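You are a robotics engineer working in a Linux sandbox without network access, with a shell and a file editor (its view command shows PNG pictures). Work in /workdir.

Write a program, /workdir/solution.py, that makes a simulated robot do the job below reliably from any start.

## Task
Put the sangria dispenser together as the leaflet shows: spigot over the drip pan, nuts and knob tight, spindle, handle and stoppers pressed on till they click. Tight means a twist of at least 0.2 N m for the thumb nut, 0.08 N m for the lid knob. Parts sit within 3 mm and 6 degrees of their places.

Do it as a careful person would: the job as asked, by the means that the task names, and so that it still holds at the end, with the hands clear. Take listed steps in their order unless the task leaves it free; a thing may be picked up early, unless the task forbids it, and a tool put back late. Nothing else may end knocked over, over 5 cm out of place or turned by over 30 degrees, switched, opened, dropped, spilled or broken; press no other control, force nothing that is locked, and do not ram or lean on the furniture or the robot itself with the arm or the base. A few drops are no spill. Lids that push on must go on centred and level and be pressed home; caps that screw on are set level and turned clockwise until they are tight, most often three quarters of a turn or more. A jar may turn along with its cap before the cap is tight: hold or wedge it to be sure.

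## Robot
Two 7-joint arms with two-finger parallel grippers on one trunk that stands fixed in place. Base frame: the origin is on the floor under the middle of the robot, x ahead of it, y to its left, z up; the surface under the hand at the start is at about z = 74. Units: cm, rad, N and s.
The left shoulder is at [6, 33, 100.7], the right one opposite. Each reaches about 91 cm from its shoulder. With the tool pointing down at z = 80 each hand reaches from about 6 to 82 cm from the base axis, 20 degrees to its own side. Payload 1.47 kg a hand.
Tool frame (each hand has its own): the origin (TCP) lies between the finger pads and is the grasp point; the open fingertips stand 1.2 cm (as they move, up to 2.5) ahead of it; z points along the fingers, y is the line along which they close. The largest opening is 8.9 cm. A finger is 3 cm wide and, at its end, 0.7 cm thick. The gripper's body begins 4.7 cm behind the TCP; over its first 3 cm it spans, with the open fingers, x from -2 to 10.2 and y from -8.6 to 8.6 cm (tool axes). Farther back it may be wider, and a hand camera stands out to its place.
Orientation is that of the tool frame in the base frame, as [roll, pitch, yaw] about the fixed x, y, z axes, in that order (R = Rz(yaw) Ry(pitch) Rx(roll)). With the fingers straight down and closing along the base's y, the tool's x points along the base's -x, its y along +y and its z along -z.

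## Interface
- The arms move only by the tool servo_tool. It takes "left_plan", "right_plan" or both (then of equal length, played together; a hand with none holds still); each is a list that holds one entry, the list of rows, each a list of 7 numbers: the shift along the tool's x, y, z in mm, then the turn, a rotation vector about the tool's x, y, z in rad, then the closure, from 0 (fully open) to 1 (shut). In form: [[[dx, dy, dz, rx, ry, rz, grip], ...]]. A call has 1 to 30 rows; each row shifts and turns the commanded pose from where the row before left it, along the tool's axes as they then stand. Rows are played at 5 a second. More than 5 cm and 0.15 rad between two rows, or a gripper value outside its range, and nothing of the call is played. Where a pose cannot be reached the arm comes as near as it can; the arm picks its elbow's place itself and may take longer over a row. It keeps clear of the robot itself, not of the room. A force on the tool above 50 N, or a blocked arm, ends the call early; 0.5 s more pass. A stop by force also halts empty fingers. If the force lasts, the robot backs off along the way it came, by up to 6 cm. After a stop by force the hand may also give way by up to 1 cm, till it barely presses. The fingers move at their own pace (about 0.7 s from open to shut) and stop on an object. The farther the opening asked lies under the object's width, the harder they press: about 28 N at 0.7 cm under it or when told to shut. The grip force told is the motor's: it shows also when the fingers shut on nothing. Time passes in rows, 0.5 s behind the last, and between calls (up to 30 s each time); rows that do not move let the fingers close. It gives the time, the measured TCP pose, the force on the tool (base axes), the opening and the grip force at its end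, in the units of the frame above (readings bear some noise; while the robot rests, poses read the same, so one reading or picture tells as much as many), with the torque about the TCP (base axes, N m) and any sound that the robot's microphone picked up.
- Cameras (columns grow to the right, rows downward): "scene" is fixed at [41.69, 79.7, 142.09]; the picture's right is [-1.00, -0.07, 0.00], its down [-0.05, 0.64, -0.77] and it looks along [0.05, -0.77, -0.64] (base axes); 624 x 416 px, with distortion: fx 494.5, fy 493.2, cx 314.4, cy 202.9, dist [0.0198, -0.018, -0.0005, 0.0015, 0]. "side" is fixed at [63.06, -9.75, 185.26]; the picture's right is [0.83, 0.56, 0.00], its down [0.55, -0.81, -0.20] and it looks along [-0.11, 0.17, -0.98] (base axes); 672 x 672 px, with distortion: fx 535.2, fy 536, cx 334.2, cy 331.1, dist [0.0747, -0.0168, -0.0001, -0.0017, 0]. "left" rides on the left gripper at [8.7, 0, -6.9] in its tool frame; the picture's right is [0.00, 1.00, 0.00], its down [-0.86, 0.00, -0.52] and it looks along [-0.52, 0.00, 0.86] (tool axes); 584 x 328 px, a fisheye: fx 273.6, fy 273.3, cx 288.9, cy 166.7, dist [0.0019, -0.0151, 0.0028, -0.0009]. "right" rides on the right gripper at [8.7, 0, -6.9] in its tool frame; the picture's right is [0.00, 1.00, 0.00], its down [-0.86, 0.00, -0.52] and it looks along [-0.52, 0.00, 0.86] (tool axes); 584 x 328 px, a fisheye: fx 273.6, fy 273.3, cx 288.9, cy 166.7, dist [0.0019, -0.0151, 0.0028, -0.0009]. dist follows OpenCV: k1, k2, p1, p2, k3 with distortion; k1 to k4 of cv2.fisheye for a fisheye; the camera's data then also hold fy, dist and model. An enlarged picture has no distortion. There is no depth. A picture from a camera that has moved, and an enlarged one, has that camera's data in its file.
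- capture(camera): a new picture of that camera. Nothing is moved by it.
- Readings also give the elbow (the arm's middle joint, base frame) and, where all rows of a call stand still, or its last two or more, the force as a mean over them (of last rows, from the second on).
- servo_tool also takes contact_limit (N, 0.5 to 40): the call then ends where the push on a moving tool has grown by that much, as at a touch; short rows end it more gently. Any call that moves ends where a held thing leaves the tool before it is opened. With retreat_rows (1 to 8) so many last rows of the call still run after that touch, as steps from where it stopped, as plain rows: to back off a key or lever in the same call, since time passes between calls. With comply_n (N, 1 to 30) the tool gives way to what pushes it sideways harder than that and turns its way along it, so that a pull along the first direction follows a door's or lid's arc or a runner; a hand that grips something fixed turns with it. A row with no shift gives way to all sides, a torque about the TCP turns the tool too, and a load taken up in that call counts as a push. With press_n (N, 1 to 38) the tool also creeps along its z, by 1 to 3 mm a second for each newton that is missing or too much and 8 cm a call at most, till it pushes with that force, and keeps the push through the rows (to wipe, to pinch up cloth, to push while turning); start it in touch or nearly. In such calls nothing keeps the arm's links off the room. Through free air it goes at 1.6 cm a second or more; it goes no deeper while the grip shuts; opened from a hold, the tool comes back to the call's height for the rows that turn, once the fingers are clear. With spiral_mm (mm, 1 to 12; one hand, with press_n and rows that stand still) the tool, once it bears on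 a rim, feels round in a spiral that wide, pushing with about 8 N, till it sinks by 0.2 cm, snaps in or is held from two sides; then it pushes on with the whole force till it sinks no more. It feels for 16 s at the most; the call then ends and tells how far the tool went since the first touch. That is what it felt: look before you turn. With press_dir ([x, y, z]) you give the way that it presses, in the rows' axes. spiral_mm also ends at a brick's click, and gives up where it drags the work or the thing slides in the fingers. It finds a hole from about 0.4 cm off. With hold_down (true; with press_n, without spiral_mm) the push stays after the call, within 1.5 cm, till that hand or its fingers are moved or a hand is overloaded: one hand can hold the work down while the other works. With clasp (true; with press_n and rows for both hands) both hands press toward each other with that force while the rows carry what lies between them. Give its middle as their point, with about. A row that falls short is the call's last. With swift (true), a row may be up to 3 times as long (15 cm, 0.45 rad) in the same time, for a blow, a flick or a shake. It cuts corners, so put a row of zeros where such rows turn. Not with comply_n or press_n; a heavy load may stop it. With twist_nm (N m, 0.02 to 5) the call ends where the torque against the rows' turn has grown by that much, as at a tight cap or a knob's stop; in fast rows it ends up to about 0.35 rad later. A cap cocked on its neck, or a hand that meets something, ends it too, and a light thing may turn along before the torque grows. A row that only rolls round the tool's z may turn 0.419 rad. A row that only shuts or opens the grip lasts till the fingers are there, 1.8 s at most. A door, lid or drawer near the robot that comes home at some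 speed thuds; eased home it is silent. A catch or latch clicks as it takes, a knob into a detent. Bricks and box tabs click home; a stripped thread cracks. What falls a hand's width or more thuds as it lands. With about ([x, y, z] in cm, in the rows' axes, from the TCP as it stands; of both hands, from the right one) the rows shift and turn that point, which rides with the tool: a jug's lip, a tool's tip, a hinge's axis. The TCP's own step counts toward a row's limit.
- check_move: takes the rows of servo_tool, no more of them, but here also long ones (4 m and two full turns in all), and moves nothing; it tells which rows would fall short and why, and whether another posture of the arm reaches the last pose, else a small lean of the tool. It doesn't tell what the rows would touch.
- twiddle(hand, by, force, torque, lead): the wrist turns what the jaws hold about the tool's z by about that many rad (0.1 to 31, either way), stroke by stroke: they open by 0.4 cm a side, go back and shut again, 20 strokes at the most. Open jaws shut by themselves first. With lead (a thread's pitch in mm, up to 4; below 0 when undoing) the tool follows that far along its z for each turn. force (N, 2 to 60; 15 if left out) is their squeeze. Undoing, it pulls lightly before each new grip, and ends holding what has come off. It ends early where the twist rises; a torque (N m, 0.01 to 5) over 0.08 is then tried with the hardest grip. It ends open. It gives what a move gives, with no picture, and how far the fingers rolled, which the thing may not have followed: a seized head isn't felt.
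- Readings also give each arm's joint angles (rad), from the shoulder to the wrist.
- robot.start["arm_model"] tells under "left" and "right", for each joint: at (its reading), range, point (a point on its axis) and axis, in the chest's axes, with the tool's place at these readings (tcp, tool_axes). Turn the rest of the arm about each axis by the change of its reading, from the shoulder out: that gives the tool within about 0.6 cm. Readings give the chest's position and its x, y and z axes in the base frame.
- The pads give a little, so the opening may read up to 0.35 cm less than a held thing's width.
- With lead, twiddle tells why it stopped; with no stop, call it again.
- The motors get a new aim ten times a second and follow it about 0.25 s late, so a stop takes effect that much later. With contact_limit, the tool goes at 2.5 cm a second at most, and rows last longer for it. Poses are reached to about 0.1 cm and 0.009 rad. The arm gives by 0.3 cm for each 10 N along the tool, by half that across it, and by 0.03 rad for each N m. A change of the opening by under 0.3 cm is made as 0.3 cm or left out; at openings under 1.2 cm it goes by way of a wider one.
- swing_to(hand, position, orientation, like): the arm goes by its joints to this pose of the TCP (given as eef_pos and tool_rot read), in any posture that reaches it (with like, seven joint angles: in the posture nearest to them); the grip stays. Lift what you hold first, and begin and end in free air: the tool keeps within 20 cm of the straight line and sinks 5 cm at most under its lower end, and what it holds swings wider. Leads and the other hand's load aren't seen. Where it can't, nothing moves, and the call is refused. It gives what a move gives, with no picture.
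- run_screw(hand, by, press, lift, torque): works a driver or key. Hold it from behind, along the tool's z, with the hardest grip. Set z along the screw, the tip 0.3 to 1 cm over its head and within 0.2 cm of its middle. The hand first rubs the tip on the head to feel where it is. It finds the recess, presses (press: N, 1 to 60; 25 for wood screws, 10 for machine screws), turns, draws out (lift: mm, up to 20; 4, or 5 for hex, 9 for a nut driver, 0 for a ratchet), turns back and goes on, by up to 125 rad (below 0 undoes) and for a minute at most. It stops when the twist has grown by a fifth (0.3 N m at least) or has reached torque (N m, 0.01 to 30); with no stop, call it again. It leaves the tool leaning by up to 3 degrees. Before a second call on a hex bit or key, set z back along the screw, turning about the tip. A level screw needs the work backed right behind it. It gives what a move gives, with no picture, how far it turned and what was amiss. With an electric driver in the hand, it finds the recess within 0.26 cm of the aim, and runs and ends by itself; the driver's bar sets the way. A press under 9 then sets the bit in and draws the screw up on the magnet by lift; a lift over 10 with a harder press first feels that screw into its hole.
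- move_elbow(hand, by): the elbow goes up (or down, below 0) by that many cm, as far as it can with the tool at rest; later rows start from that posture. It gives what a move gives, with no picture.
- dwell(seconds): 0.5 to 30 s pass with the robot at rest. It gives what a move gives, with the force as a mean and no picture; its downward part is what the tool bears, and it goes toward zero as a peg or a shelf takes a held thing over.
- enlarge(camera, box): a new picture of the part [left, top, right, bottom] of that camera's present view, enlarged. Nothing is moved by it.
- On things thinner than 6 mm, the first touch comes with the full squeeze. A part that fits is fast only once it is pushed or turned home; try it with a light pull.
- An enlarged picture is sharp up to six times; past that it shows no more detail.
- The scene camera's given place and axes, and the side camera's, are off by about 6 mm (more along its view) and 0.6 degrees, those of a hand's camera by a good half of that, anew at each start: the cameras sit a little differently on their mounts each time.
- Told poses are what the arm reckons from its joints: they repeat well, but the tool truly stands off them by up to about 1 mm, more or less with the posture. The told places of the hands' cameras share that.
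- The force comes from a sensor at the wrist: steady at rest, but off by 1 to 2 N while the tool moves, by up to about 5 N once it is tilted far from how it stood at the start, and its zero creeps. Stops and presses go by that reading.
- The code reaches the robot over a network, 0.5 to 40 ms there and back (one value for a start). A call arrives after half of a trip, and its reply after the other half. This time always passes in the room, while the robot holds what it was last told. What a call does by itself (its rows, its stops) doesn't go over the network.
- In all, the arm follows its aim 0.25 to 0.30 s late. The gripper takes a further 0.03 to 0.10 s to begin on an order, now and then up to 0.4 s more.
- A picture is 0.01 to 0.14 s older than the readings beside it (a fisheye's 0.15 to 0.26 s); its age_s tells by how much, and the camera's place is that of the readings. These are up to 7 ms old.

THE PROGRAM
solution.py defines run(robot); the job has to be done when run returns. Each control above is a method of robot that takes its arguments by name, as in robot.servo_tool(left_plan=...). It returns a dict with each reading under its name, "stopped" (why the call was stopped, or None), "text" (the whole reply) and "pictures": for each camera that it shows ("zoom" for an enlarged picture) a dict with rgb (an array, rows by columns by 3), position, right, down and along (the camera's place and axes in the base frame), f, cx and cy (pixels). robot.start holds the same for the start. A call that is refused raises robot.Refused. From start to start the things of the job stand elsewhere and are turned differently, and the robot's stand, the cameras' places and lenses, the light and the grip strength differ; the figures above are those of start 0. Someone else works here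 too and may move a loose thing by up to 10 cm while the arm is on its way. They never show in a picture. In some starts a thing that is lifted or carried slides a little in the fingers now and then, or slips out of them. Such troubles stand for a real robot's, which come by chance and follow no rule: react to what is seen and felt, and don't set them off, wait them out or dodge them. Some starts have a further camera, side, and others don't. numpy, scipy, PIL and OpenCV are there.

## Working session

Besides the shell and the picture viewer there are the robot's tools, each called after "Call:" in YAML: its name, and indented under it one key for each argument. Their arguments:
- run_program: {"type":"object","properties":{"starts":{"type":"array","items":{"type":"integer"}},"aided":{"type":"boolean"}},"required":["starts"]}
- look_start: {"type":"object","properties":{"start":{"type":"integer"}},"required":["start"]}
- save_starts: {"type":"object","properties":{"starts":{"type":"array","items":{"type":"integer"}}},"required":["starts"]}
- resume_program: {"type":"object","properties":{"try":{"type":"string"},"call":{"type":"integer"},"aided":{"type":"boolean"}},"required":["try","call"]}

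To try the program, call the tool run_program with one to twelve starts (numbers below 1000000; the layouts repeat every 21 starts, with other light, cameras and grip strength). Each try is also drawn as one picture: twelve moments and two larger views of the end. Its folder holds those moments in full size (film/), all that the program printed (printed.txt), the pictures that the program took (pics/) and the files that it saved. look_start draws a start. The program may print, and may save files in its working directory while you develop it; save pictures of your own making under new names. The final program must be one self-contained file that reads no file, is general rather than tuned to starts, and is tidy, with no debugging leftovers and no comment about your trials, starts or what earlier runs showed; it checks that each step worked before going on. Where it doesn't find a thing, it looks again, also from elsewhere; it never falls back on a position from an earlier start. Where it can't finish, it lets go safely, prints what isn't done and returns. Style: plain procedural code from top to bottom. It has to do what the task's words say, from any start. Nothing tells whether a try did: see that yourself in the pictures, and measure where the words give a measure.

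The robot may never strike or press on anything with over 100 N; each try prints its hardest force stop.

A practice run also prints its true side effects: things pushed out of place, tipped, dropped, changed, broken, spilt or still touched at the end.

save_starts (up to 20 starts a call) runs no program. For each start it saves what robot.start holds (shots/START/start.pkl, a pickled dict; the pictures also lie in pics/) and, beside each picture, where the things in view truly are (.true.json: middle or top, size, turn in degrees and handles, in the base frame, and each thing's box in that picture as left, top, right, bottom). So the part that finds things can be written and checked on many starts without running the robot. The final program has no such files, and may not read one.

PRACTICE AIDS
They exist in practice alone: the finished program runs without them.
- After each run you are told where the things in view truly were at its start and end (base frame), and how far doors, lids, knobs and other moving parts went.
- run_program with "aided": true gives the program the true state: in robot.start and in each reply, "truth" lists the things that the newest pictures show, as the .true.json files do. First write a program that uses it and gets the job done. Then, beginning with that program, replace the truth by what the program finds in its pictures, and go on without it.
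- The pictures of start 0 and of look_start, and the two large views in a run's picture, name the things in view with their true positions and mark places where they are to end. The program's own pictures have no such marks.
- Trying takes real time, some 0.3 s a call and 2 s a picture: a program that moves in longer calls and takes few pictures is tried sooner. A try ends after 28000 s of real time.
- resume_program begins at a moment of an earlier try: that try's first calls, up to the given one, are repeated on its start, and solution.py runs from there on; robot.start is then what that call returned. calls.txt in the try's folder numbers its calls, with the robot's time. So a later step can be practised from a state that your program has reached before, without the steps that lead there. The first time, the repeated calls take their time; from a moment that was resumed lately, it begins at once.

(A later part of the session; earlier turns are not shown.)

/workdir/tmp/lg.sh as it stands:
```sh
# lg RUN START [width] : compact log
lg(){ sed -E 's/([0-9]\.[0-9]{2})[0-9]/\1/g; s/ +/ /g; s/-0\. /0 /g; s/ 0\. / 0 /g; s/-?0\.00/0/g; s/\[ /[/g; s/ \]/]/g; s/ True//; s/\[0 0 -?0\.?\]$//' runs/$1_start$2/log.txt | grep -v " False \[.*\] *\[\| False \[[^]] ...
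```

Call:
run_program:
  starts: [67,68,69,70,71,72,73,74,75,76,77,78]

```text
start 67: the program ran to its end; ended at 1964 s after 1191 calls; force stops 0; side effects: none; picture: runs/029_start67/film.png
truly, at the start (base frame, cm): dispenser base middle [53.0, -5.2, 81.1], turned -89.0 degrees; wooden leg middle [49.4, 31.9, 78.7], turned 166.0 degrees; wooden leg middle [41.0, 31.0, 78.7], turned -96.0 degrees; wooden leg middle [35.8, 33.8, 78.7], turned 162.0 degrees; wooden leg middle [61.7, 31.3, 78.7], turned 30.0 degrees; wooden shelf middle [46.5, 14.9, 74.7], turned -92.0 degrees; drip pan middle [62.3, -24.6, 74.8], turned -21.0 degrees; drip grate middle [35.2, -5.2, 74.8], turned -80.0 degrees; dispenser jar middle [68.6, 15.3, 82.0], turned -6.0 degrees; ice tube middle [78.1, -35.6, 80.1], turned 9.0 degrees; fruit basket middle [42.5, -37.9, 80.1], turned -38.0 degrees; wooden lid middle [77.8, -22.7, 75.5], turned -72.0 degrees; thumb nut middle [37.0, -24.5, 74.7], turned -71.0 degrees; thumb nut middle [50.4, -23.9, 74.7], turned -91.0 degrees; thumb nut middle [42.7, -22.5, 74.7], turned 22.0 degrees; thumb nut middle [38.9, -30.5, 74.7], turned -147.0 degrees
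truly, at the end (base frame, cm): dispenser base middle [52.6, -4.9, 81.1], turned -89.0 degrees; wooden leg middle [62.9, 1.7, 80.5], turned 134.0 degrees; wooden leg middle [49.8, -11.5, 80.5], turned -127.0 degrees; wooden leg middle [49.6, 1.6, 80.5], turned 133.0 degrees; wooden leg middle [63.0, -11.5, 80.5], turned -15.0 degrees; wooden shelf middle [56.4, -5.0, 86.0], turned -179.0 degrees; drip pan middle [44.5, -5.1, 76.1], turned 91.0 degrees; drip grate middle [44.5, -5.1, 76.5], turned -89.0 degrees; dispenser jar middle [53.6, -5.1, 93.9], turned -89.0 degrees; ice tube middle [78.1, -35.6, 80.1], turned 9.0 degrees; fruit basket middle [42.5, -37.9, 80.1], turned -38.0 degrees; wooden lid middle [77.8, -22.7, 75.5], turned -72.0 degrees; thumb nut middle [49.8, -11.6, 87.4], turned -33.0 degrees; thumb nut middle [63.0, -11.4, 87.4], turned -113.0 degrees; thumb nut middle [62.9, 1.8, 87.4], turned -28.0 degrees; thumb nut middle [49.7, 1.6, 87.4], turned 161.0 degrees
Stopped: the fingers missed the handle. Not done: handle, ice tube, basket, blue stopper, red stopper, knob, lid.

start 68: the program ran to its end; ended at 1611 s after 1046 calls; force stops 0; side effects: none; picture: runs/029_start68/film.png
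truly, at the start (base frame, cm): dispenser base middle [51.9, -12.8, 81.1], turned -85.0 degrees; wooden leg middle [33.9, -8.5, 78.7], turned -73.0 degrees; wooden leg middle [55.8, 24.5, 78.7], turned 81.0 degrees; wooden leg middle [61.6, 20.8, 78.7], turned 166.0 degrees; wooden leg middle [33.7, 25.0, 78.7], turned 105.0 degrees; wooden shelf middle [46.0, 12.2, 74.7], turned 176.0 degrees; drip pan middle [35.7, -35.6, 74.8], turned -166.0 degrees; drip grate middle [47.4, -30.8, 74.8], turned -88.0 degrees; dispenser jar middle [66.9, 5.7, 82.0], turned -91.0 degrees; ice tube middle [57.6, -44.7, 80.1], turned 162.0 degrees; fruit basket middle [57.7, -29.9, 80.1], turned -76.0 degrees; wooden lid middle [83.1, -32.1, 75.5], turned -94.0 degrees; thumb nut middle [72.5, -36.6, 74.7], turned 91.0 degrees; thumb nut middle [41.4, -46.6, 74.7], turned 84.0 degrees; thumb nut middle [38.1, -26.5, 74.7], turned -52.0 degrees; thumb nut middle [46.9, -44.4, 74.7], turned -84.0 degrees
truly, at the end (base frame, cm): dispenser base middle [51.9, -13.0, 81.1], turned -86.0 degrees; wooden leg middle [61.6, -5.6, 80.5], turned -120.0 degrees; wooden leg middle [48.5, -6.6, 80.5], turned 49.0 degrees; wooden leg middle [49.5, -19.8, 80.5], turned 124.0 degrees; wooden leg middle [62.8, -18.7, 80.5], turned 66.0 degrees; wooden shelf middle [55.7, -12.7, 86.0], turned 95.0 degrees; drip pan middle [43.8, -13.7, 76.1], turned -86.0 degrees; drip grate middle [43.8, -13.7, 76.5], turned 94.0 degrees; dispenser jar middle [52.9, -13.1, 93.9], turned -85.0 degrees; ice tube middle [55.5, -10.1, 93.3], turned -86.0 degrees; fruit basket middle [56.1, -15.6, 93.3], turned 20.0 degrees; wooden lid middle [55.9, -12.8, 102.6], turned -171.0 degrees; thumb nut middle [62.7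, -18.8, 87.4], turned 104.0 degrees; thumb nut middle [61.7, -5.6, 87.4], turned 97.0 degrees; thumb nut middle [48.5, -6.6, 87.4], turned -32.0 degrees; thumb nut middle [49.5, -19.8, 87.4], turned -41.0 degrees
The dispenser is assembled.

start 69: the program ran to its end; ended at 1678 s after 1050 calls; force stops 0; side effects: none; picture: runs/029_start69/film.png
truly, at the start (base frame, cm): dispenser base middle [55.9, 2.3, 81.1], turned -89.0 degrees; wooden leg middle [37.6, 9.2, 78.7], turned 88.0 degrees; wooden leg middle [53.4, 37.6, 78.7], turned -133.0 degrees; wooden leg middle [46.1, 35.5, 78.7], turned -137.0 degrees; wooden leg middle [72.7, 34.2, 78.7], turned 167.0 degrees; wooden shelf middle [45.5, 21.4, 74.7], turned -90.0 degrees; drip pan middle [40.9, -14.1, 74.8], turned -99.0 degrees; drip grate middle [50.1, -16.0, 74.8], turned -82.0 degrees; dispenser jar middle [68.8, 21.6, 82.0], turned 90.0 degrees; ice tube middle [55.9, -29.2, 80.1], turned -151.0 degrees; fruit basket middle [86.5, -26.0, 80.1], turned -158.0 degrees; wooden lid middle [77.7, -13.6, 75.5], turned -103.0 degrees; thumb nut middle [45.3, -26.8, 74.7], turned 102.0 degrees; thumb nut middle [44.9, -32.9, 74.7], turned 81.0 degrees; thumb nut middle [65.2, -23.0, 74.7], turned 92.0 degrees; thumb nut middle [56.4, -9.8, 74.7], turned 18.0 degrees
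truly, at the end (base frame, cm): dispenser base middle [55.8, 2.1, 81.1], turned -90.0 degrees; wooden leg middle [66.2, -4.5, 80.5], turned 58.0 degrees; wooden leg middle [66.2, 8.7, 80.5], turned -162.0 degrees; wooden leg middle [52.9, -4.5, 80.5], turned 178.0 degrees; wooden leg middle [53.0, 8.8, 80.5], turned 107.0 degrees; wooden shelf middle [59.5, 2.1, 86.0], turned -90.0 degrees; drip pan middle [47.7, 2.1, 76.1], turned 90.0 degrees; drip grate middle [47.7, 2.0, 76.5], turned 90.0 degrees; dispenser jar middle [56.8, 2.2, 93.9], turned -92.0 degrees; ice tube middle [59.7, 4.9, 93.3], turned -153.0 degrees; fruit basket middle [59.6, -0.8, 93.3], turned 21.0 degrees; wooden lid middle [59.6, 2.1, 102.6], turned -99.0 degrees; thumb nut middle [53.0, -4.5, 87.4], turned 78.0 degrees; thumb nut middle [66.2, 8.7, 87.4], turned 58.0 degrees; thumb nut middle [66.2, -4.5, 87.4], turned 85.0 degrees; thumb nut middle [53.0, 8.7, 87.4], turned -140.0 degrees
The dispenser is assembled.

start 70: the program ran to its end; ended at 1664 s after 1087 calls; force stops 0; side effects: none; picture: runs/029_start70/film.png
truly, at the start (base frame, cm): dispenser base middle [57.7, 0.8, 81.1], turned -90.0 degrees; wooden leg middle [71.7, 37.7, 78.7], turned 48.0 degrees; wooden leg middle [39.4, 34.7, 78.7], turned -126.0 degrees; wooden leg middle [45.4, 37.7, 78.7], turned -60.0 degrees; wooden leg middle [53.3, 35.9, 78.7], turned -167.0 degrees; wooden shelf middle [48.5, 21.8, 74.7], turned -90.0 degrees; drip pan middle [40.6, -16.2, 74.8], turned 54.0 degrees; drip grate middle [50.4, -20.5, 74.8], turned -97.0 degrees; dispenser jar middle [68.0, 24.7, 82.0], turned 91.0 degrees; ice tube middle [62.9, -32.9, 80.1], turned 174.0 degrees; fruit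 basket middle [64.7, -26.4, 80.1], turned 172.0 degrees; wooden lid middle [85.3, -18.4, 75.5], turned 121.0 degrees; thumb nut middle [40.3, 3.0, 74.7], turned -19.0 degrees; thumb nut middle [62.7, -19.0, 74.7], turned -124.0 degrees; thumb nut middle [54.9, -30.0, 74.7], turned 159.0 degrees; thumb nut middle [40.4, -7.0, 74.7], turned -58.0 degrees
truly, at the end (base frame, cm): dispenser base middle [55.3, 0.6, 81.1], turned -90.0 degrees; wooden leg middle [65.6, -6.1, 80.5], turned 86.0 degrees; wooden leg middle [52.5, 7.2, 80.5], turned -156.0 degrees; wooden leg middle [52.4, -6.0, 80.5], turned -104.0 degrees; wooden leg middle [65.6, 7.1, 80.5], turned 168.0 degrees; wooden shelf middle [59.1, 0.5, 86.0], turned -90.0 degrees; drip pan middle [47.2, 0.7, 76.1], turned -90.0 degrees; drip grate middle [47.1, 0.7, 76.5], turned 90.0 degrees; dispenser jar middle [56.3, 0.4, 93.9], turned -91.0 degrees; ice tube middle [59.2, 3.1, 93.3], turned -157.0 degrees; fruit basket middle [59.1, -2.3, 93.3], turned -99.0 degrees; wooden lid middle [59.3, 0.4, 102.6], turned 97.0 degrees; thumb nut middle [65.7, 7.1, 87.4], turned -53.0 degrees; thumb nut middle [52.5, 7.2, 87.4], turned 111.0 degrees; thumb nut middle [52.4, -6.0, 87.4], turned -133.0 degrees; thumb nut middle [65.6, -6.1, 87.4], turned -85.0 degrees
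The dispenser is assembled.

start 71: the program ran to its end; ended at 1429 s after 935 calls; force stops 0; side effects: none; picture: runs/029_start71/film.png
truly, at the start (base frame, cm): dispenser base middle [54.6, -3.1, 81.1], turned -92.0 degrees; wooden leg middle [33.6, 30.1, 78.7], turned -91.0 degrees; wooden leg middle [53.5, 33.1, 78.7], turned -49.0 degrees; wooden leg middle [35.0, -1.5, 78.7], turned 12.0 degrees; wooden leg middle [72.8, 28.9, 78.7], turned -16.0 degrees; wooden shelf middle [44.9, 16.7, 74.7], turned -85.0 degrees; drip pan middle [37.7, -20.7, 74.8], turned 24.0 degrees; drip grate middle [51.6, -24.3, 74.8], turned -83.0 degrees; dispenser jar middle [66.9, 16.5, 82.0], turned -82.0 degrees; ice tube middle [66.6, -30.7, 80.1], turned 165.0 degrees; fruit basket middle [63.2, -19.8, 80.1], turned -120.0 degrees; wooden lid middle [82.8, -20.4, 75.5], turned 136.0 degrees; thumb nut middle [41.8, -33.9, 74.7], turned 144.0 degrees; thumb nut middle [30.9, -43.2, 74.7], turned 149.0 degrees; thumb nut middle [65.0, -42.5, 74.7], turned -114.0 degrees; thumb nut middle [35.5, -30.8, 74.7], turned 9.0 degrees
truly, at the end (base frame, cm): dispenser base middle [54.6, -3.1, 81.1], turned -92.0 degrees; wooden leg middle [52.0, 3.6, 80.5], turned -109.0 degrees; wooden leg middle [65.2, 3.2, 80.5], turned -82.0 degrees; wooden leg middle [64.8, -10.0, 80.5], turned -5.0 degrees; wooden leg middle [51.6, -9.7, 80.5], turned -95.0 degrees; wooden shelf middle [58.4, -3.2, 86.0], turned -92.0 degrees; drip pan middle [46.5, -2.8, 76.1], turned -92.0 degrees; drip grate middle [46.4, -2.8, 76.5], turned -92.0 degrees; dispenser jar middle [55.6, -3.3, 93.9], turned -89.0 degrees; ice tube middle [58.5, -0.4, 93.3], turned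 -103.0 degrees; fruit basket middle [58.5, -6.0, 93.3], turned -44.0 degrees; wooden lid middle [58.5, -3.2, 102.6], turned 61.0 degrees; thumb nut middle [51.9, 3.6, 87.4], turned 144.0 degrees; thumb nut middle [51.6, -9.6, 87.4], turned -162.0 degrees; thumb nut middle [64.8, -10.0, 87.4], turned -81.0 degrees; thumb nut middle [65.1, 3.2, 87.4], turned 13.0 degrees
The dispenser is assembled.

start 72: the program ran to its end; ended at 1717 s after 1187 calls; force stops 0; side effects: none; picture: runs/029_start72/film.png
truly, at the start (base frame, cm): dispenser base middle [52.5, 4.6, 81.1], turned -89.0 degrees; wooden leg middle [35.8, 43.2, 78.7], turned -34.0 degrees; wooden leg middle [36.8, 38.0, 78.7], turned -76.0 degrees; wooden leg middle [31.9, 38.3, 78.7], turned 73.0 degrees; wooden leg middle [64.0, 37.4, 78.7], turned -126.0 degrees; wooden shelf middle [44.7, 26.0, 74.7], turned -90.0 degrees; drip pan middle [34.2, -13.2, 74.8], turned -86.0 degrees; drip grate middle [50.8, -12.2, 74.8], turned 51.0 degrees; dispenser jar middle [64.5, 24.4, 82.0], turned -89.0 degrees; ice tube middle [75.2, -23.4, 80.1], turned -93.0 degrees; fruit basket middle [74.6, -30.9, 80.1], turned 51.0 degrees; wooden lid middle [80.2, -10.6, 75.5], turned 21.0 degrees; thumb nut middle [35.2, 13.5, 74.7], turned 3.0 degrees; thumb nut middle [45.0, -21.4, 74.7], turned 91.0 degrees; thumb nut middle [42.6, -12.5, 74.7], turned 143.0 degrees; thumb nut middle [42.8, -27.8, 74.7], turned -94.0 degrees
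truly, at the end (base frame, cm): dispenser base middle [52.5, 4.6, 81.1], turned -89.0 degrees; wooden leg middle [62.8, 11.4, 80.5], turned -153.0 degrees; wooden leg middle [49.8, -2.1, 80.5], turned -121.0 degrees; wooden leg middle [49.6, 11.1, 80.5], turned 29.0 degrees; wooden leg middle [63.0, -1.8, 80.5], turned 144.0 degrees; wooden shelf middle [56.3, 4.6, 86.0], turned -89.0 degrees; drip pan middle [44.4, 4.5, 76.1], turned 91.0 degrees; drip grate middle [44.3, 4.4, 76.5], turned 92.0 degrees; dispenser jar middle [53.3, 4.5, 93.9], turned -89.0 degrees; ice tube middle [56.1, 7.4, 93.3], turned -47.0 degrees; fruit basket middle [56.3, 1.8, 93.3], turned 142.0 degrees; wooden lid middle [56.1, 4.6, 102.6], turned 152.0 degrees; thumb nut middle [63.0, -1.8, 87.4], turned -18.0 degrees; thumb nut middle [62.7, 11.4, 87.4], turned 113.0 degrees; thumb nut middle [49.8, -2.1, 87.4], turned 109.0 degrees; thumb nut middle [49.6, 11.1, 87.4], turned -70.0 degrees
The dispenser is assembled.

start 73: the program ran to its end; ended at 1583 s after 1025 calls; force stops 0; side effects: none; picture: runs/029_start73/film.png
truly, at the start (base frame, cm): dispenser base middle [35.3, -6.2, 81.1], turned -79.0 degrees; wooden leg middle [55.7, 26.2, 78.7], turned -163.0 degrees; wooden leg middle [57.6, 31.7, 78.7], turned 21.0 degrees; wooden leg middle [62.4, 30.4, 78.7], turned 171.0 degrees; wooden leg middle [65.2, 25.2, 78.7], turned 78.0 degrees; wooden shelf middle [32.6, 16.7, 74.7], turned -91.0 degrees; drip pan middle [25.0, -24.4, 74.8], turned -133.0 degrees; drip grate middle [45.7, -28.8, 74.8], turned -139.0 degrees; dispenser jar middle [56.5, 13.3, 82.0], turned -82.0 degrees; ice tube middle [37.5, -39.2, 80.1], turned 171.0 degrees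; fruit basket middle [54.5, -38.7, 80.1], turned -90.0 degrees; wooden lid middle [63.8, -19.1, 75.5], turned 69.0 degrees; thumb nut middle [34.8, -28.3, 74.7], turned 68.0 degrees; thumb nut middle [24.3, -38.1, 74.7], turned -123.0 degrees; thumb nut middle [34.2, -21.7, 74.7], turned -43.0 degrees; thumb nut middle [27.8, -33.1, 74.7], turned -86.0 degrees
truly, at the end (base frame, cm): dispenser base middle [35.2, -6.3, 81.1], turned -79.0 degrees; wooden leg middle [46.6, -10.9, 80.5], turned 87.0 degrees; wooden leg middle [44.3, 2.1, 80.5], turned 2.0 degrees; wooden leg middle [33.6, -13.3, 80.5], turned 151.0 degrees; wooden leg middle [31.2, -0.4, 80.5], turned -32.0 degrees; wooden shelf middle [38.9, -5.6, 86.0], turned -170.0 degrees; drip pan middle [27.2, -7.7, 76.1], turned 101.0 degrees; drip grate middle [27.2, -7.7, 76.5], turned 101.0 degrees; dispenser jar middle [36.2, -6.2, 93.9], turned -79.0 degrees; ice tube middle [38.5, -3.0, 93.3], turned -73.0 degrees; fruit basket middle [39.6, -8.4, 93.3], turned 11.0 degrees; wooden lid middle [38.9, -5.6, 102.6], turned 88.0 degrees; thumb nut middle [46.6, -10.9, 87.4], turned 112.0 degrees; thumb nut middle [31.2, -0.3, 87.4], turned -46.0 degrees; thumb nut middle [44.2, 2.1, 87.4], turned 34.0 degrees; thumb nut middle [33.7, -13.3, 87.4], turned -142.0 degrees
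The dispenser is assembled.

start 74: the program ran to its end; ended at 1520 s after 981 calls; force stops 0; side effects: none; picture: runs/029_start74/film.png
truly, at the start (base frame, cm): dispenser base middle [52.1, -12.9, 81.1], turned -85.0 degrees; wooden leg middle [51.4, 22.9, 78.7], turned 141.0 degrees; wooden leg middle [67.1, 18.9, 78.7], turned 27.0 degrees; wooden leg middle [34.6, -8.5, 78.7], turned 1.0 degrees; wooden leg middle [63.2, 24.0, 78.7], turned 141.0 degrees; wooden shelf middle [43.5, 6.8, 74.7], turned -90.0 degrees; drip pan middle [37.8, -32.1, 74.8], turned -81.0 degrees; drip grate middle [48.8, -26.8, 74.8], turned -3.0 degrees; dispenser jar middle [63.4, 5.6, 82.0], turned -99.0 degrees; ice tube middle [73.5, -25.3, 80.1], turned -83.0 degrees; fruit basket middle [59.1, -52.5, 80.1], turned 54.0 degrees; wooden lid middle [82.5, -37.3, 75.5], turned 73.0 degrees; thumb nut middle [54.5, -38.4, 74.7], turned 165.0 degrees; thumb nut middle [47.7, -40.6, 74.7], turned -88.0 degrees; thumb nut middle [35.7, -16.9, 74.7], turned 129.0 degrees; thumb nut middle [34.4, -41.2, 74.7], turned -146.0 degrees
truly, at the end (base frame, cm): dispenser base middle [52.1, -12.9, 81.1], turned -86.0 degrees; wooden leg middle [61.9, -5.5, 80.5], turned 129.0 degrees; wooden leg middle [48.7, -6.6, 80.5], turned -59.0 degrees; wooden leg middle [63.0, -18.6, 80.5], turned -25.0 degrees; wooden leg middle [49.7, -19.6, 80.5], turned 115.0 degrees; wooden shelf middle [55.8, -12.6, 86.0], turned -86.0 degrees; drip pan middle [44.0, -13.4, 76.1], turned 94.0 degrees; drip grate middle [43.9, -13.4, 76.5], turned 94.0 degrees; dispenser jar middle [53.0, -12.8, 93.9], turned -86.0 degrees; ice tube middle [55.6, -9.8, 93.3], turned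 12.0 degrees; fruit basket middle [56.1, -15.3, 93.3], turned 164.0 degrees; wooden lid middle [56.0, -12.6, 102.6], turned 162.0 degrees; thumb nut middle [62.9, -18.7, 87.4], turned 163.0 degrees; thumb nut middle [61.9, -5.5, 87.4], turned -77.0 degrees; thumb nut middle [48.8, -6.5, 87.4], turned -130.0 degrees; thumb nut middle [49.8, -19.7, 87.4], turned 166.0 degrees
The dispenser is assembled.

start 75: the program ran to its end; ended at 1546 s after 1003 calls; force stops 0; side effects: none; picture: runs/029_start75/film.png
truly, at the start (base frame, cm): dispenser base middle [52.4, 6.3, 81.1], turned -91.0 degrees; wooden leg middle [33.5, 12.6, 78.7], turned 24.0 degrees; wooden leg middle [51.5, 39.6, 78.7], turned -72.0 degrees; wooden leg middle [38.1, 39.4, 78.7], turned 96.0 degrees; wooden leg middle [44.9, 40.7, 78.7], turned 77.0 degrees; wooden shelf middle [43.5, 26.8, 74.7], turned -90.0 degrees; drip pan middle [36.7, -11.7, 74.8], turned -96.0 degrees; drip grate middle [48.4, -14.9, 74.8], turned -60.0 degrees; dispenser jar middle [64.3, 23.3, 82.0], turned -87.0 degrees; ice tube middle [69.5, -0.6, 80.1], turned 95.0 degrees; fruit basket middle [70.5, -11.4, 80.1], turned -72.0 degrees; wooden lid middle [85.6, -5.3, 75.5], turned 0.0 degrees; thumb nut middle [32.3, -21.0, 74.7], turned -14.0 degrees; thumb nut middle [35.2, 5.1, 74.7], turned -124.0 degrees; thumb nut middle [39.9, -23.0, 74.7], turned -95.0 degrees; thumb nut middle [59.0, -16.8, 74.7], turned -5.0 degrees
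truly, at the end (base frame, cm): dispenser base middle [52.4, 6.3, 81.1], turned -91.0 degrees; wooden leg middle [62.7, -0.4, 80.5], turned -6.0 degrees; wooden leg middle [62.8, 12.7, 80.5], turned -164.0 degrees; wooden leg middle [49.4, -0.3, 80.5], turned 51.0 degrees; wooden leg middle [49.6, 12.9, 80.5], turned 31.0 degrees; wooden shelf middle [56.2, 6.3, 86.0], turned -90.0 degrees; drip pan middle [44.3, 6.3, 76.1], turned 89.0 degrees; drip grate middle [44.2, 6.4, 76.5], turned 89.0 degrees; dispenser jar middle [53.3, 6.3, 93.9], turned -91.0 degrees; ice tube middle [56.2, 9.0, 93.3], turned -11.0 degrees; fruit basket middle [56.2, 3.5, 93.3], turned 3.0 degrees; wooden lid middle [56.2, 6.4, 102.6], turned -30.0 degrees; thumb nut middle [62.7, -0.4, 87.4], turned 23.0 degrees; thumb nut middle [49.5, -0.3, 87.4], turned -149.0 degrees; thumb nut middle [62.8, 12.8, 87.4], turned -73.0 degrees; thumb nut middle [49.7, 12.9, 87.4], turned 29.0 degrees
The dispenser is assembled.

start 76: the program ran to its end; ended at 1934 s after 1322 calls; force stops 0; side effects: none; picture: runs/029_start76/film.png
truly, at the start (base frame, cm): dispenser base middle [64.3, -3.3, 81.1], turned -96.0 degrees; wooden leg middle [57.0, 32.6, 78.7], turned 93.0 degrees; wooden leg middle [43.2, 10.5, 78.7], turned 155.0 degrees; wooden leg middle [43.0, 31.1, 78.7], turned -104.0 degrees; wooden leg middle [76.2, 34.7, 78.7], turned 46.0 degrees; wooden shelf middle [55.3, 20.9, 74.7], turned -91.0 degrees; drip pan middle [45.1, -9.4, 74.8], turned 89.0 degrees; drip grate middle [58.9, -20.2, 74.8], turned -99.0 degrees; dispenser jar middle [75.7, 19.9, 82.0], turned 149.0 degrees; ice tube middle [67.4, -23.4, 80.1], turned -164.0 degrees; fruit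 basket middle [87.0, -19.9, 80.1], turned 113.0 degrees; wooden lid middle [86.1, -34.9, 75.5], turned -5.0 degrees; thumb nut middle [49.8, -32.5, 74.7], turned -103.0 degrees; thumb nut middle [56.6, -37.2, 74.7], turned -34.0 degrees; thumb nut middle [78.9, -18.4, 74.7], turned 10.0 degrees; thumb nut middle [65.9, -39.2, 74.7], turned 5.0 degrees
truly, at the end (base frame, cm): dispenser base middle [54.6, -2.8, 81.1], turned -95.0 degrees; wooden leg middle [65.4, 3.0, 80.5], turned 73.0 degrees; wooden leg middle [64.3, -10.2, 80.5], turned 135.0 degrees; wooden leg middle [52.2, 4.0, 80.5], turned -138.0 degrees; wooden leg middle [51.2, -9.1, 80.5], turned -2.0 degrees; wooden shelf middle [58.3, -3.1, 86.0], turned -94.0 degrees; drip pan middle [46.5, -2.2, 76.1], turned 85.0 degrees; drip grate middle [46.4, -2.2, 76.5], turned 86.0 degrees; dispenser jar middle [55.5, -2.9, 93.9], turned -94.0 degrees; ice tube middle [58.6, -0.3, 93.3], turned -93.0 degrees; fruit basket middle [58.2, -5.8, 93.3], turned -101.0 degrees; wooden lid middle [58.4, -3.1, 102.6], turned -28.0 degrees; thumb nut middle [65.4, 3.0, 87.4], turned -145.0 degrees; thumb nut middle [52.2, 4.0, 87.4], turned 28.0 degrees; thumb nut middle [51.2, -9.1, 87.4], turned 60.0 degrees; thumb nut middle [64.4, -10.2, 87.4], turned -36.0 degrees
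The dispenser is assembled.

start 77: the program ran to its end; ended at 1789 s after 1168 calls; force stops 0; side effects: none; picture: runs/029_start77/film.png
truly, at the start (base frame, cm): dispenser base middle [55.7, -7.6, 81.1], turned -92.0 degrees; wooden leg middle [63.5, 19.8, 78.7], turned -113.0 degrees; wooden leg middle [62.1, 28.2, 78.7], turned -163.0 degrees; wooden leg middle [47.6, 29.2, 78.7], turned 93.0 degrees; wooden leg middle [73.2, 20.0, 78.7], turned 22.0 degrees; wooden shelf middle [49.3, 14.0, 74.7], turned -94.0 degrees; drip pan middle [41.4, -26.0, 74.8], turned 177.0 degrees; drip grate middle [53.4, -30.9, 74.8], turned 95.0 degrees; dispenser jar middle [70.1, 10.3, 82.0], turned -90.0 degrees; ice tube middle [73.8, -33.2, 80.1], turned 92.0 degrees; fruit basket middle [62.5, -46.1, 80.1], turned 148.0 degrees; wooden lid middle [87.2, -25.8, 75.5], turned 157.0 degrees; thumb nut middle [46.4, -42.2, 74.7], turned -3.0 degrees; thumb nut middle [62.5, -22.4, 74.7], turned -167.0 degrees; thumb nut middle [68.1, -21.8, 74.7], turned 29.0 degrees; thumb nut middle [73.6, -21.6, 74.7], turned -112.0 degrees
truly, at the end (base frame, cm): dispenser base middle [53.1, -7.3, 81.1], turned -92.0 degrees; wooden leg middle [50.4, -0.7, 80.5], turned 128.0 degrees; wooden leg middle [63.7, -1.1, 80.5], turned 166.0 degrees; wooden leg middle [63.3, -14.2, 80.5], turned 47.0 degrees; wooden leg middle [50.0, -13.8, 80.5], turned 78.0 degrees; wooden shelf middle [56.9, -7.5, 86.0], turned 179.0 degrees; drip pan middle [45.0, -7.2, 76.1], turned 88.0 degrees; drip grate middle [44.9, -7.2, 76.5], turned 88.0 degrees; dispenser jar middle [54.1, -7.5, 93.9], turned -91.0 degrees; ice tube middle [57.0, -4.7, 93.3], turned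 -179.0 degrees; fruit basket middle [56.9, -10.3, 93.3], turned -108.0 degrees; wooden lid middle [56.9, -7.6, 102.6], turned 101.0 degrees; thumb nut middle [63.6, -1.0, 87.4], turned 5.0 degrees; thumb nut middle [50.1, -13.9, 87.4], turned -115.0 degrees; thumb nut middle [50.4, -0.7, 87.4], turned 65.0 degrees; thumb nut middle [63.3, -14.2, 87.4], turned -135.0 degrees
The dispenser is assembled.

start 78: the program ran to its end; ended at 1583 s after 1023 calls; force stops 0; side effects: none; picture: runs/029_start78/film.png
truly, at the start (base frame, cm): dispenser base middle [54.8, -16.9, 81.1], turned -84.0 degrees; wooden leg middle [48.4, 24.7, 78.7], turned -154.0 degrees; wooden leg middle [57.2, 21.0, 78.7], turned -63.0 degrees; wooden leg middle [63.8, 18.8, 78.7], turned 38.0 degrees; wooden leg middle [41.5, 21.8, 78.7], turned -49.0 degrees; wooden shelf middle [46.0, 4.3, 74.7], turned -85.0 degrees; drip pan middle [35.8, -37.5, 74.8], turned 138.0 degrees; drip grate middle [47.9, -34.9, 74.8], turned -9.0 degrees; dispenser jar middle [66.5, 4.1, 82.0], turned -87.0 degrees; ice tube middle [72.7, -14.2, 80.1], turned 151.0 degrees; fruit basket middle [68.4, -47.2, 80.1], turned -83.0 degrees; wooden lid middle [78.8, -29.2, 75.5], turned -157.0 degrees; thumb nut middle [62.5, -44.4, 74.7], turned 32.0 degrees; thumb nut middle [38.6, -49.8, 74.7], turned -160.0 degrees; thumb nut middle [34.2, -27.2, 74.7], turned 169.0 degrees; thumb nut middle [60.9, -35.6, 74.7], turned 64.0 degrees
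truly, at the end (base frame, cm): dispenser base middle [45.3, -16.6, 81.1], turned -83.0 degrees; wooden leg middle [41.8, -10.3, 80.5], turned 168.0 degrees; wooden leg middle [43.3, -23.5, 80.5], turned -104.0 degrees; wooden leg middle [54.8, -8.8, 80.5], turned 14.0 degrees; wooden leg middle [56.4, -21.9, 80.5], turned -103.0 degrees; wooden shelf middle [49.1, -16.1, 86.0], turned -83.0 degrees; drip pan middle [37.3, -17.6, 76.1], turned -83.0 degrees; drip grate middle [37.2, -17.6, 76.5], turned 97.0 degrees; dispenser jar middle [46.3, -16.5, 93.9], turned -84.0 degrees; ice tube middle [48.9, -13.5, 93.3], turned -128.0 degrees; fruit basket middle [49.5, -19.0, 93.3], turned 33.0 degrees; wooden lid middle [49.1, -16.3, 102.6], turned -140.0 degrees; thumb nut middle [41.7, -10.3, 87.4], turned 105.0 degrees; thumb nut middle [54.8, -8.8, 87.4], turned -131.0 degrees; thumb nut middle [43.3, -23.4, 87.4], turned 133.0 degrees; thumb nut middle [56.4, -21.9, 87.4], turned 46.0 degrees
The dispenser is assembled.
```

```bash
cd /workdir; grep "TROUBLE\|ASKEW" runs/029_start*/log.txt | cut -c10-120 | sed 's/\/log.txt//'; . tmp/lg.sh; lg 029 67 200 | sed -n '/STEP 14/,$p' | grep -v " match " | head -50 | cut -d' ' -f1-
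```

```text
start67:1124/664 TROUBLE the jar does not go into its place
start67:1317/752 TROUBLE the jar does not go into its place
start67:1666/972 TROUBLE the handle does not click
start67:1716/1009 TROUBLE the fingers missed the handle
start67:1759/1040 TROUBLE the fingers missed the handle
start67:1799/1069 TROUBLE the fingers missed the handle
start67:1839/1099 TROUBLE the fingers missed the handle
start67:1877/1127 TROUBLE the fingers missed the handle
start67:1920/1158 TROUBLE the fingers missed the handle
start67:1961/1189 TROUBLE the fingers missed the handle
start70:139/69 TROUBLE the fingers missed the nut
start70:217/122 TROUBLE the nut slipped out of the fingers
start72:1036/707 TROUBLE the grate does not go into its place
start74:1381/889 TROUBLE the fingers missed the knob
start75:1372/881 TROUBLE the left arm fell short
start75:1401/899 TROUBLE the left arm fell short
start75:1430/919 TROUBLE the knob does not get tight
start75:1441/928 TROUBLE the lid is not where it was
start76:1187/803 TROUBLE the grate does not go into its place
start77:196/108 TROUBLE the spindle slipped out of the fingers
start77:438/263 TROUBLE the shelf slipped out of the fingers
start77:1121/726 TROUBLE there is no way to bring the spindle to its place
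start77:1561/1019 TROUBLE the knob slipped out of the fingers
start78:147/72 TROUBLE the nut slipped out of the fingers
start78:531/325 TROUBLE the nut is not where it was
1531/870 STEP 14 handle cpu 127 21:36:55
1531/870 JOB handle -> jar left cost 1.48 tilt 0 lean 0.75 [71.80 -2.49 74.88] [45.95 -5.31 91.33]
1538/877 refit jar 0.67 [-0.42 -0.04 0] [0 0 0.01]
1545/882 refit handle 0.62 [0.32 0.04 0] 
1553/887 take handle left False 2.08 1.95 [-0.03 0.03 -0.01]
1564/894 refit handle 0.63 [-0.04 0 -0.21] [0. 0 0.]
1564/894 slid [-0.01 0.01 -0.23] sight [0.86 0.49 -0.05]
1564/895 refit jar 0.35 [0.06 -0.11 0] 
[0.02 -0.02 1.42][-0.10 -0.07 1.41][-0.05 0.05 1.43][0.16 0.15 1.44][-0.43 -0.22 1.32][-0.22 -0.23 1.40][-0.37 -0.04 1.4][-0.40 -0.43 1.26][-0.54 -0.41 0.51]
1608/941 refit jar 0.37 [0.09 -0.15 0] [0. 0 0.]
1608/941 refit handle 0.43 [0.08 -0.18 -0.32] [0 0. -0.]
1608/941 check handle 0.43 -0.32 0
1634/952 press handle [0.03 -0.10 -1.95] [0.6 0.6 -0.1] 1 1
1643/957 press handle [-0.03 -0.04 -1.96] [0.9 0.6 0] 1 1
1652/962 press handle [0 0 -1.93] [1. 0.4 -0.3] 1 1
1666/972 refit jar 0.70 [0.38 0.30 0] [0 0 -0.01]
1666/972 refit handle 0.45 [-0.27 -0.04 -1.15] 
1666/972 check handle 0.45 -1.15 0
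1666/972 TROUBLE the handle does not click
1672/978 refit jar 0.74 [0 0.03 0] 
1672/978 refit handle 0.45 [-0.23 0.08 -1.36] 
1672/978 check handle 0.45 -1.36 0
1684/988 search handle 0 [([36.5, -11.6, 77.7], np.float64(-1.0), 0.29, 0.41), ([34.7, -13.3, 74.9], np.float64(0.0), 0.28, 0.48), ([37.0, -9.6, 74.9], np.float64(0.0), 0.27, 0.4), ([47.2, -1.8, 76.7]
1696/997 confirm handle [34.68 -12.60 74.88] [0.74 0.67 0.05]
1696/997 JOB handle -> None left cost 4.18 tilt 0 lean 0.15 [34.68 -12.60 74.88] [50.03 13.23 74.88]
1703/1001 refit handle 0.63 [0.09 -0.12 0] 
1714/1007 take handle left False 0.0 1.95 [0 -0.03 0]
1716/1009 TROUBLE the fingers missed the handle
1726/1018 search handle 0 [([35.4, -11.8, 74.0], np.float64(1.0), 0.37, 0.41), ([35.6, -11.9, 77.6], np.float64(-1.0), 0.35, 0.46), ([34.8, -13.3, 74.9], np.float64(0.0), 0.33, 0.53), ([47.1, -7.3, 76
1737/1027 confirm handle [34.68 -12.59 74.88] [0.73 0.67 0.05]
1737/1027 JOB handle -> None left cost 4.18 tilt 0 lean 0.15 [34.68 -12.59 74.88] [50.03 13.23 74.88]
1746/1032 refit handle 0.64 [0.08 -0.12 0] 
1757/1038 take handle left False 0.0 1.95 [-0.05 0.01 -0.01]
1759/1040 TROUBLE the fingers missed the handle
1768/1049 search handle 0 [([36.1, -11.5, 74.0], np.float64(1.0), 0.38, 0.41), ([36.2, -11.2, 77.6], np.float64(-1.0), 0.37, 0.45), ([51.6, -1.3, 76.7], np.float64(0.0), 0.31, 0.46), ([34.8, -13.4, 74
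1779/1058 confirm handle [34.69 -12.60 74.88] [0.74 0.67 0.05]
1779/1058 JOB handle -> None left cost 4.18 tilt 0 lean 0.15 [34.69 -12.60 74.88] [50.03 13.23 74.88]
1788/1063 refit handle 0.64 [0.09 -0.14 0] 
1797/1067 take handle left False 0.0 1.95 [0 -0.05 0.03]
1799/1069 TROUBLE the fingers missed the handle
1807/1078 search handle 0 [([35.4, -11.7, 74.0], np.float64(1.0), 0.39, 0.42), ([35.4, -11.8, 77.7], np.float64(-1.0), 0.35, 0.43), ([47.0, -1.3, 76.7], np.float64(0.0), 0.34, 0.53), ([37.9, -9.6, 74.
1818/1087 confirm handle [34.69 -12.59 74.88] [0.74 0.67 0.05]
1818/1087 JOB handle -> None left cost 4.18 tilt 0 lean 0.15 [34.69 -12.59 74.88] [50.03 13.23 74.88]
1827/1092 refit handle 0.63 [0.08 -0.12 0] 
1837/1097 take handle left False 0.0 1.95 [-0.01 0.01 -0.06]
1839/1099 TROUBLE the fingers missed the handle
1847/1108 search handle 0 [([36.0, -11.3, 74.0], np.float64(1.0), 0.4, 0.45), ([36.2, -11.3, 77.7], np.float64(-1.0), 0.36, 0.45), ([47.0, -1.4, 76.7], np.float64(0.0), 0.34, 0.49), ([34.9, -13.3, 74.
1858/1117 confirm handle [34.68 -12.58 74.88] [0.74 0.67 0.05]
1858/1117 JOB handle -> None left cost 4.18 tilt 0 lean 0.15 [34.68 -12.58 74.88] [50.03 13.23 74.88]
1866/1122 refit handle 0.62 [0.1 -0.12 0] 
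```

```bash
cd /workdir; ls runs | tail -15; cat tmp/lg.sh; wc -l src/*.py; grep TROUBLE runs/029_start*/log.txt | cut -c1-200
```

```text
026_start66
027_start66
028_start57
029_start67
029_start68
029_start69
029_start70
029_start71
029_start72
029_start73
029_start74
029_start75
029_start76
029_start77
029_start78
# lg RUN START [width] : compact log
lg(){ sed -E 's/([0-9]\.[0-9]{2})[0-9]/\1/g; s/ +/ /g; s/-0\. /0 /g; s/ 0\. / 0 /g; s/-?0\.00/0/g; s/\[ /[/g; s/ \]/]/g; s/ True//; s/\[0 0 -?0\.?\]$//' runs/$1_start$2/log.txt | grep -v " False \[.*\] *\[\| False \[[^]]*\] *$" | awk '$2=="sink"||$2=="rub"{sub(/\] \[.*/,"]");sub(/^[^[]*/,"");printf "%s",$0;s=1;next}{if(s)print "";s=0;print}' | cut -c1-${3:-300}; }
    87 src/a_head.py
    71 src/b_kin.py
   161 src/c_parts.py
   318 src/d_vision.py
    87 src/e_hand.py
   255 src/f_move.py
   179 src/g_survey.py
   281 src/h_plan.py
   451 src/i_skills.py
   192 src/y_steps.py
   147 src/z_run.py
  2229 total
runs/029_start67/log.txt:1124/664 TROUBLE the jar does not go into its place
runs/029_start67/log.txt:1317/752 TROUBLE the jar does not go into its place
runs/029_start67/log.txt:1666/972 TROUBLE the handle does not click
runs/029_start67/log.txt:1716/1009 TROUBLE the fingers missed the handle
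runs/029_start67/log.txt:1759/1040 TROUBLE the fingers missed the handle
runs/029_start67/log.txt:1799/1069 TROUBLE the fingers missed the handle
runs/029_start67/log.txt:1839/1099 TROUBLE the fingers missed the handle
runs/029_start67/log.txt:1877/1127 TROUBLE the fingers missed the handle
runs/029_start67/log.txt:1920/1158 TROUBLE the fingers missed the handle
runs/029_start67/log.txt:1961/1189 TROUBLE the fingers missed the handle
runs/029_start70/log.txt:139/69 TROUBLE the fingers missed the nut
runs/029_start70/log.txt:217/122 TROUBLE the nut slipped out of the fingers
runs/029_start72/log.txt:1036/707 TROUBLE the grate does not go into its place
runs/029_start74/log.txt:1381/889 TROUBLE the fingers missed the knob
runs/029_start75/log.txt:1372/881 TROUBLE the left arm fell short
runs/029_start75/log.txt:1401/899 TROUBLE the left arm fell short
runs/029_start75/log.txt:1430/919 TROUBLE the knob does not get tight
runs/029_start75/log.txt:1441/928 TROUBLE the lid is not where it was
runs/029_start76/log.txt:1187/803 TROUBLE the grate does not go into its place
runs/029_start77/log.txt:196/108 TROUBLE the spindle slipped out of the fingers
runs/029_start77/log.txt:438/263 TROUBLE the shelf slipped out of the fingers
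runs/029_start77/log.txt:1121/726 TROUBLE there is no way to bring the spindle to its place
runs/029_start77/log.txt:1561/1019 TROUBLE the knob slipped out of the fingers
runs/029_start78/log.txt:147/72 TROUBLE the nut slipped out of the fingers
runs/029_start78/log.txt:531/325 TROUBLE the nut is not where it was
```

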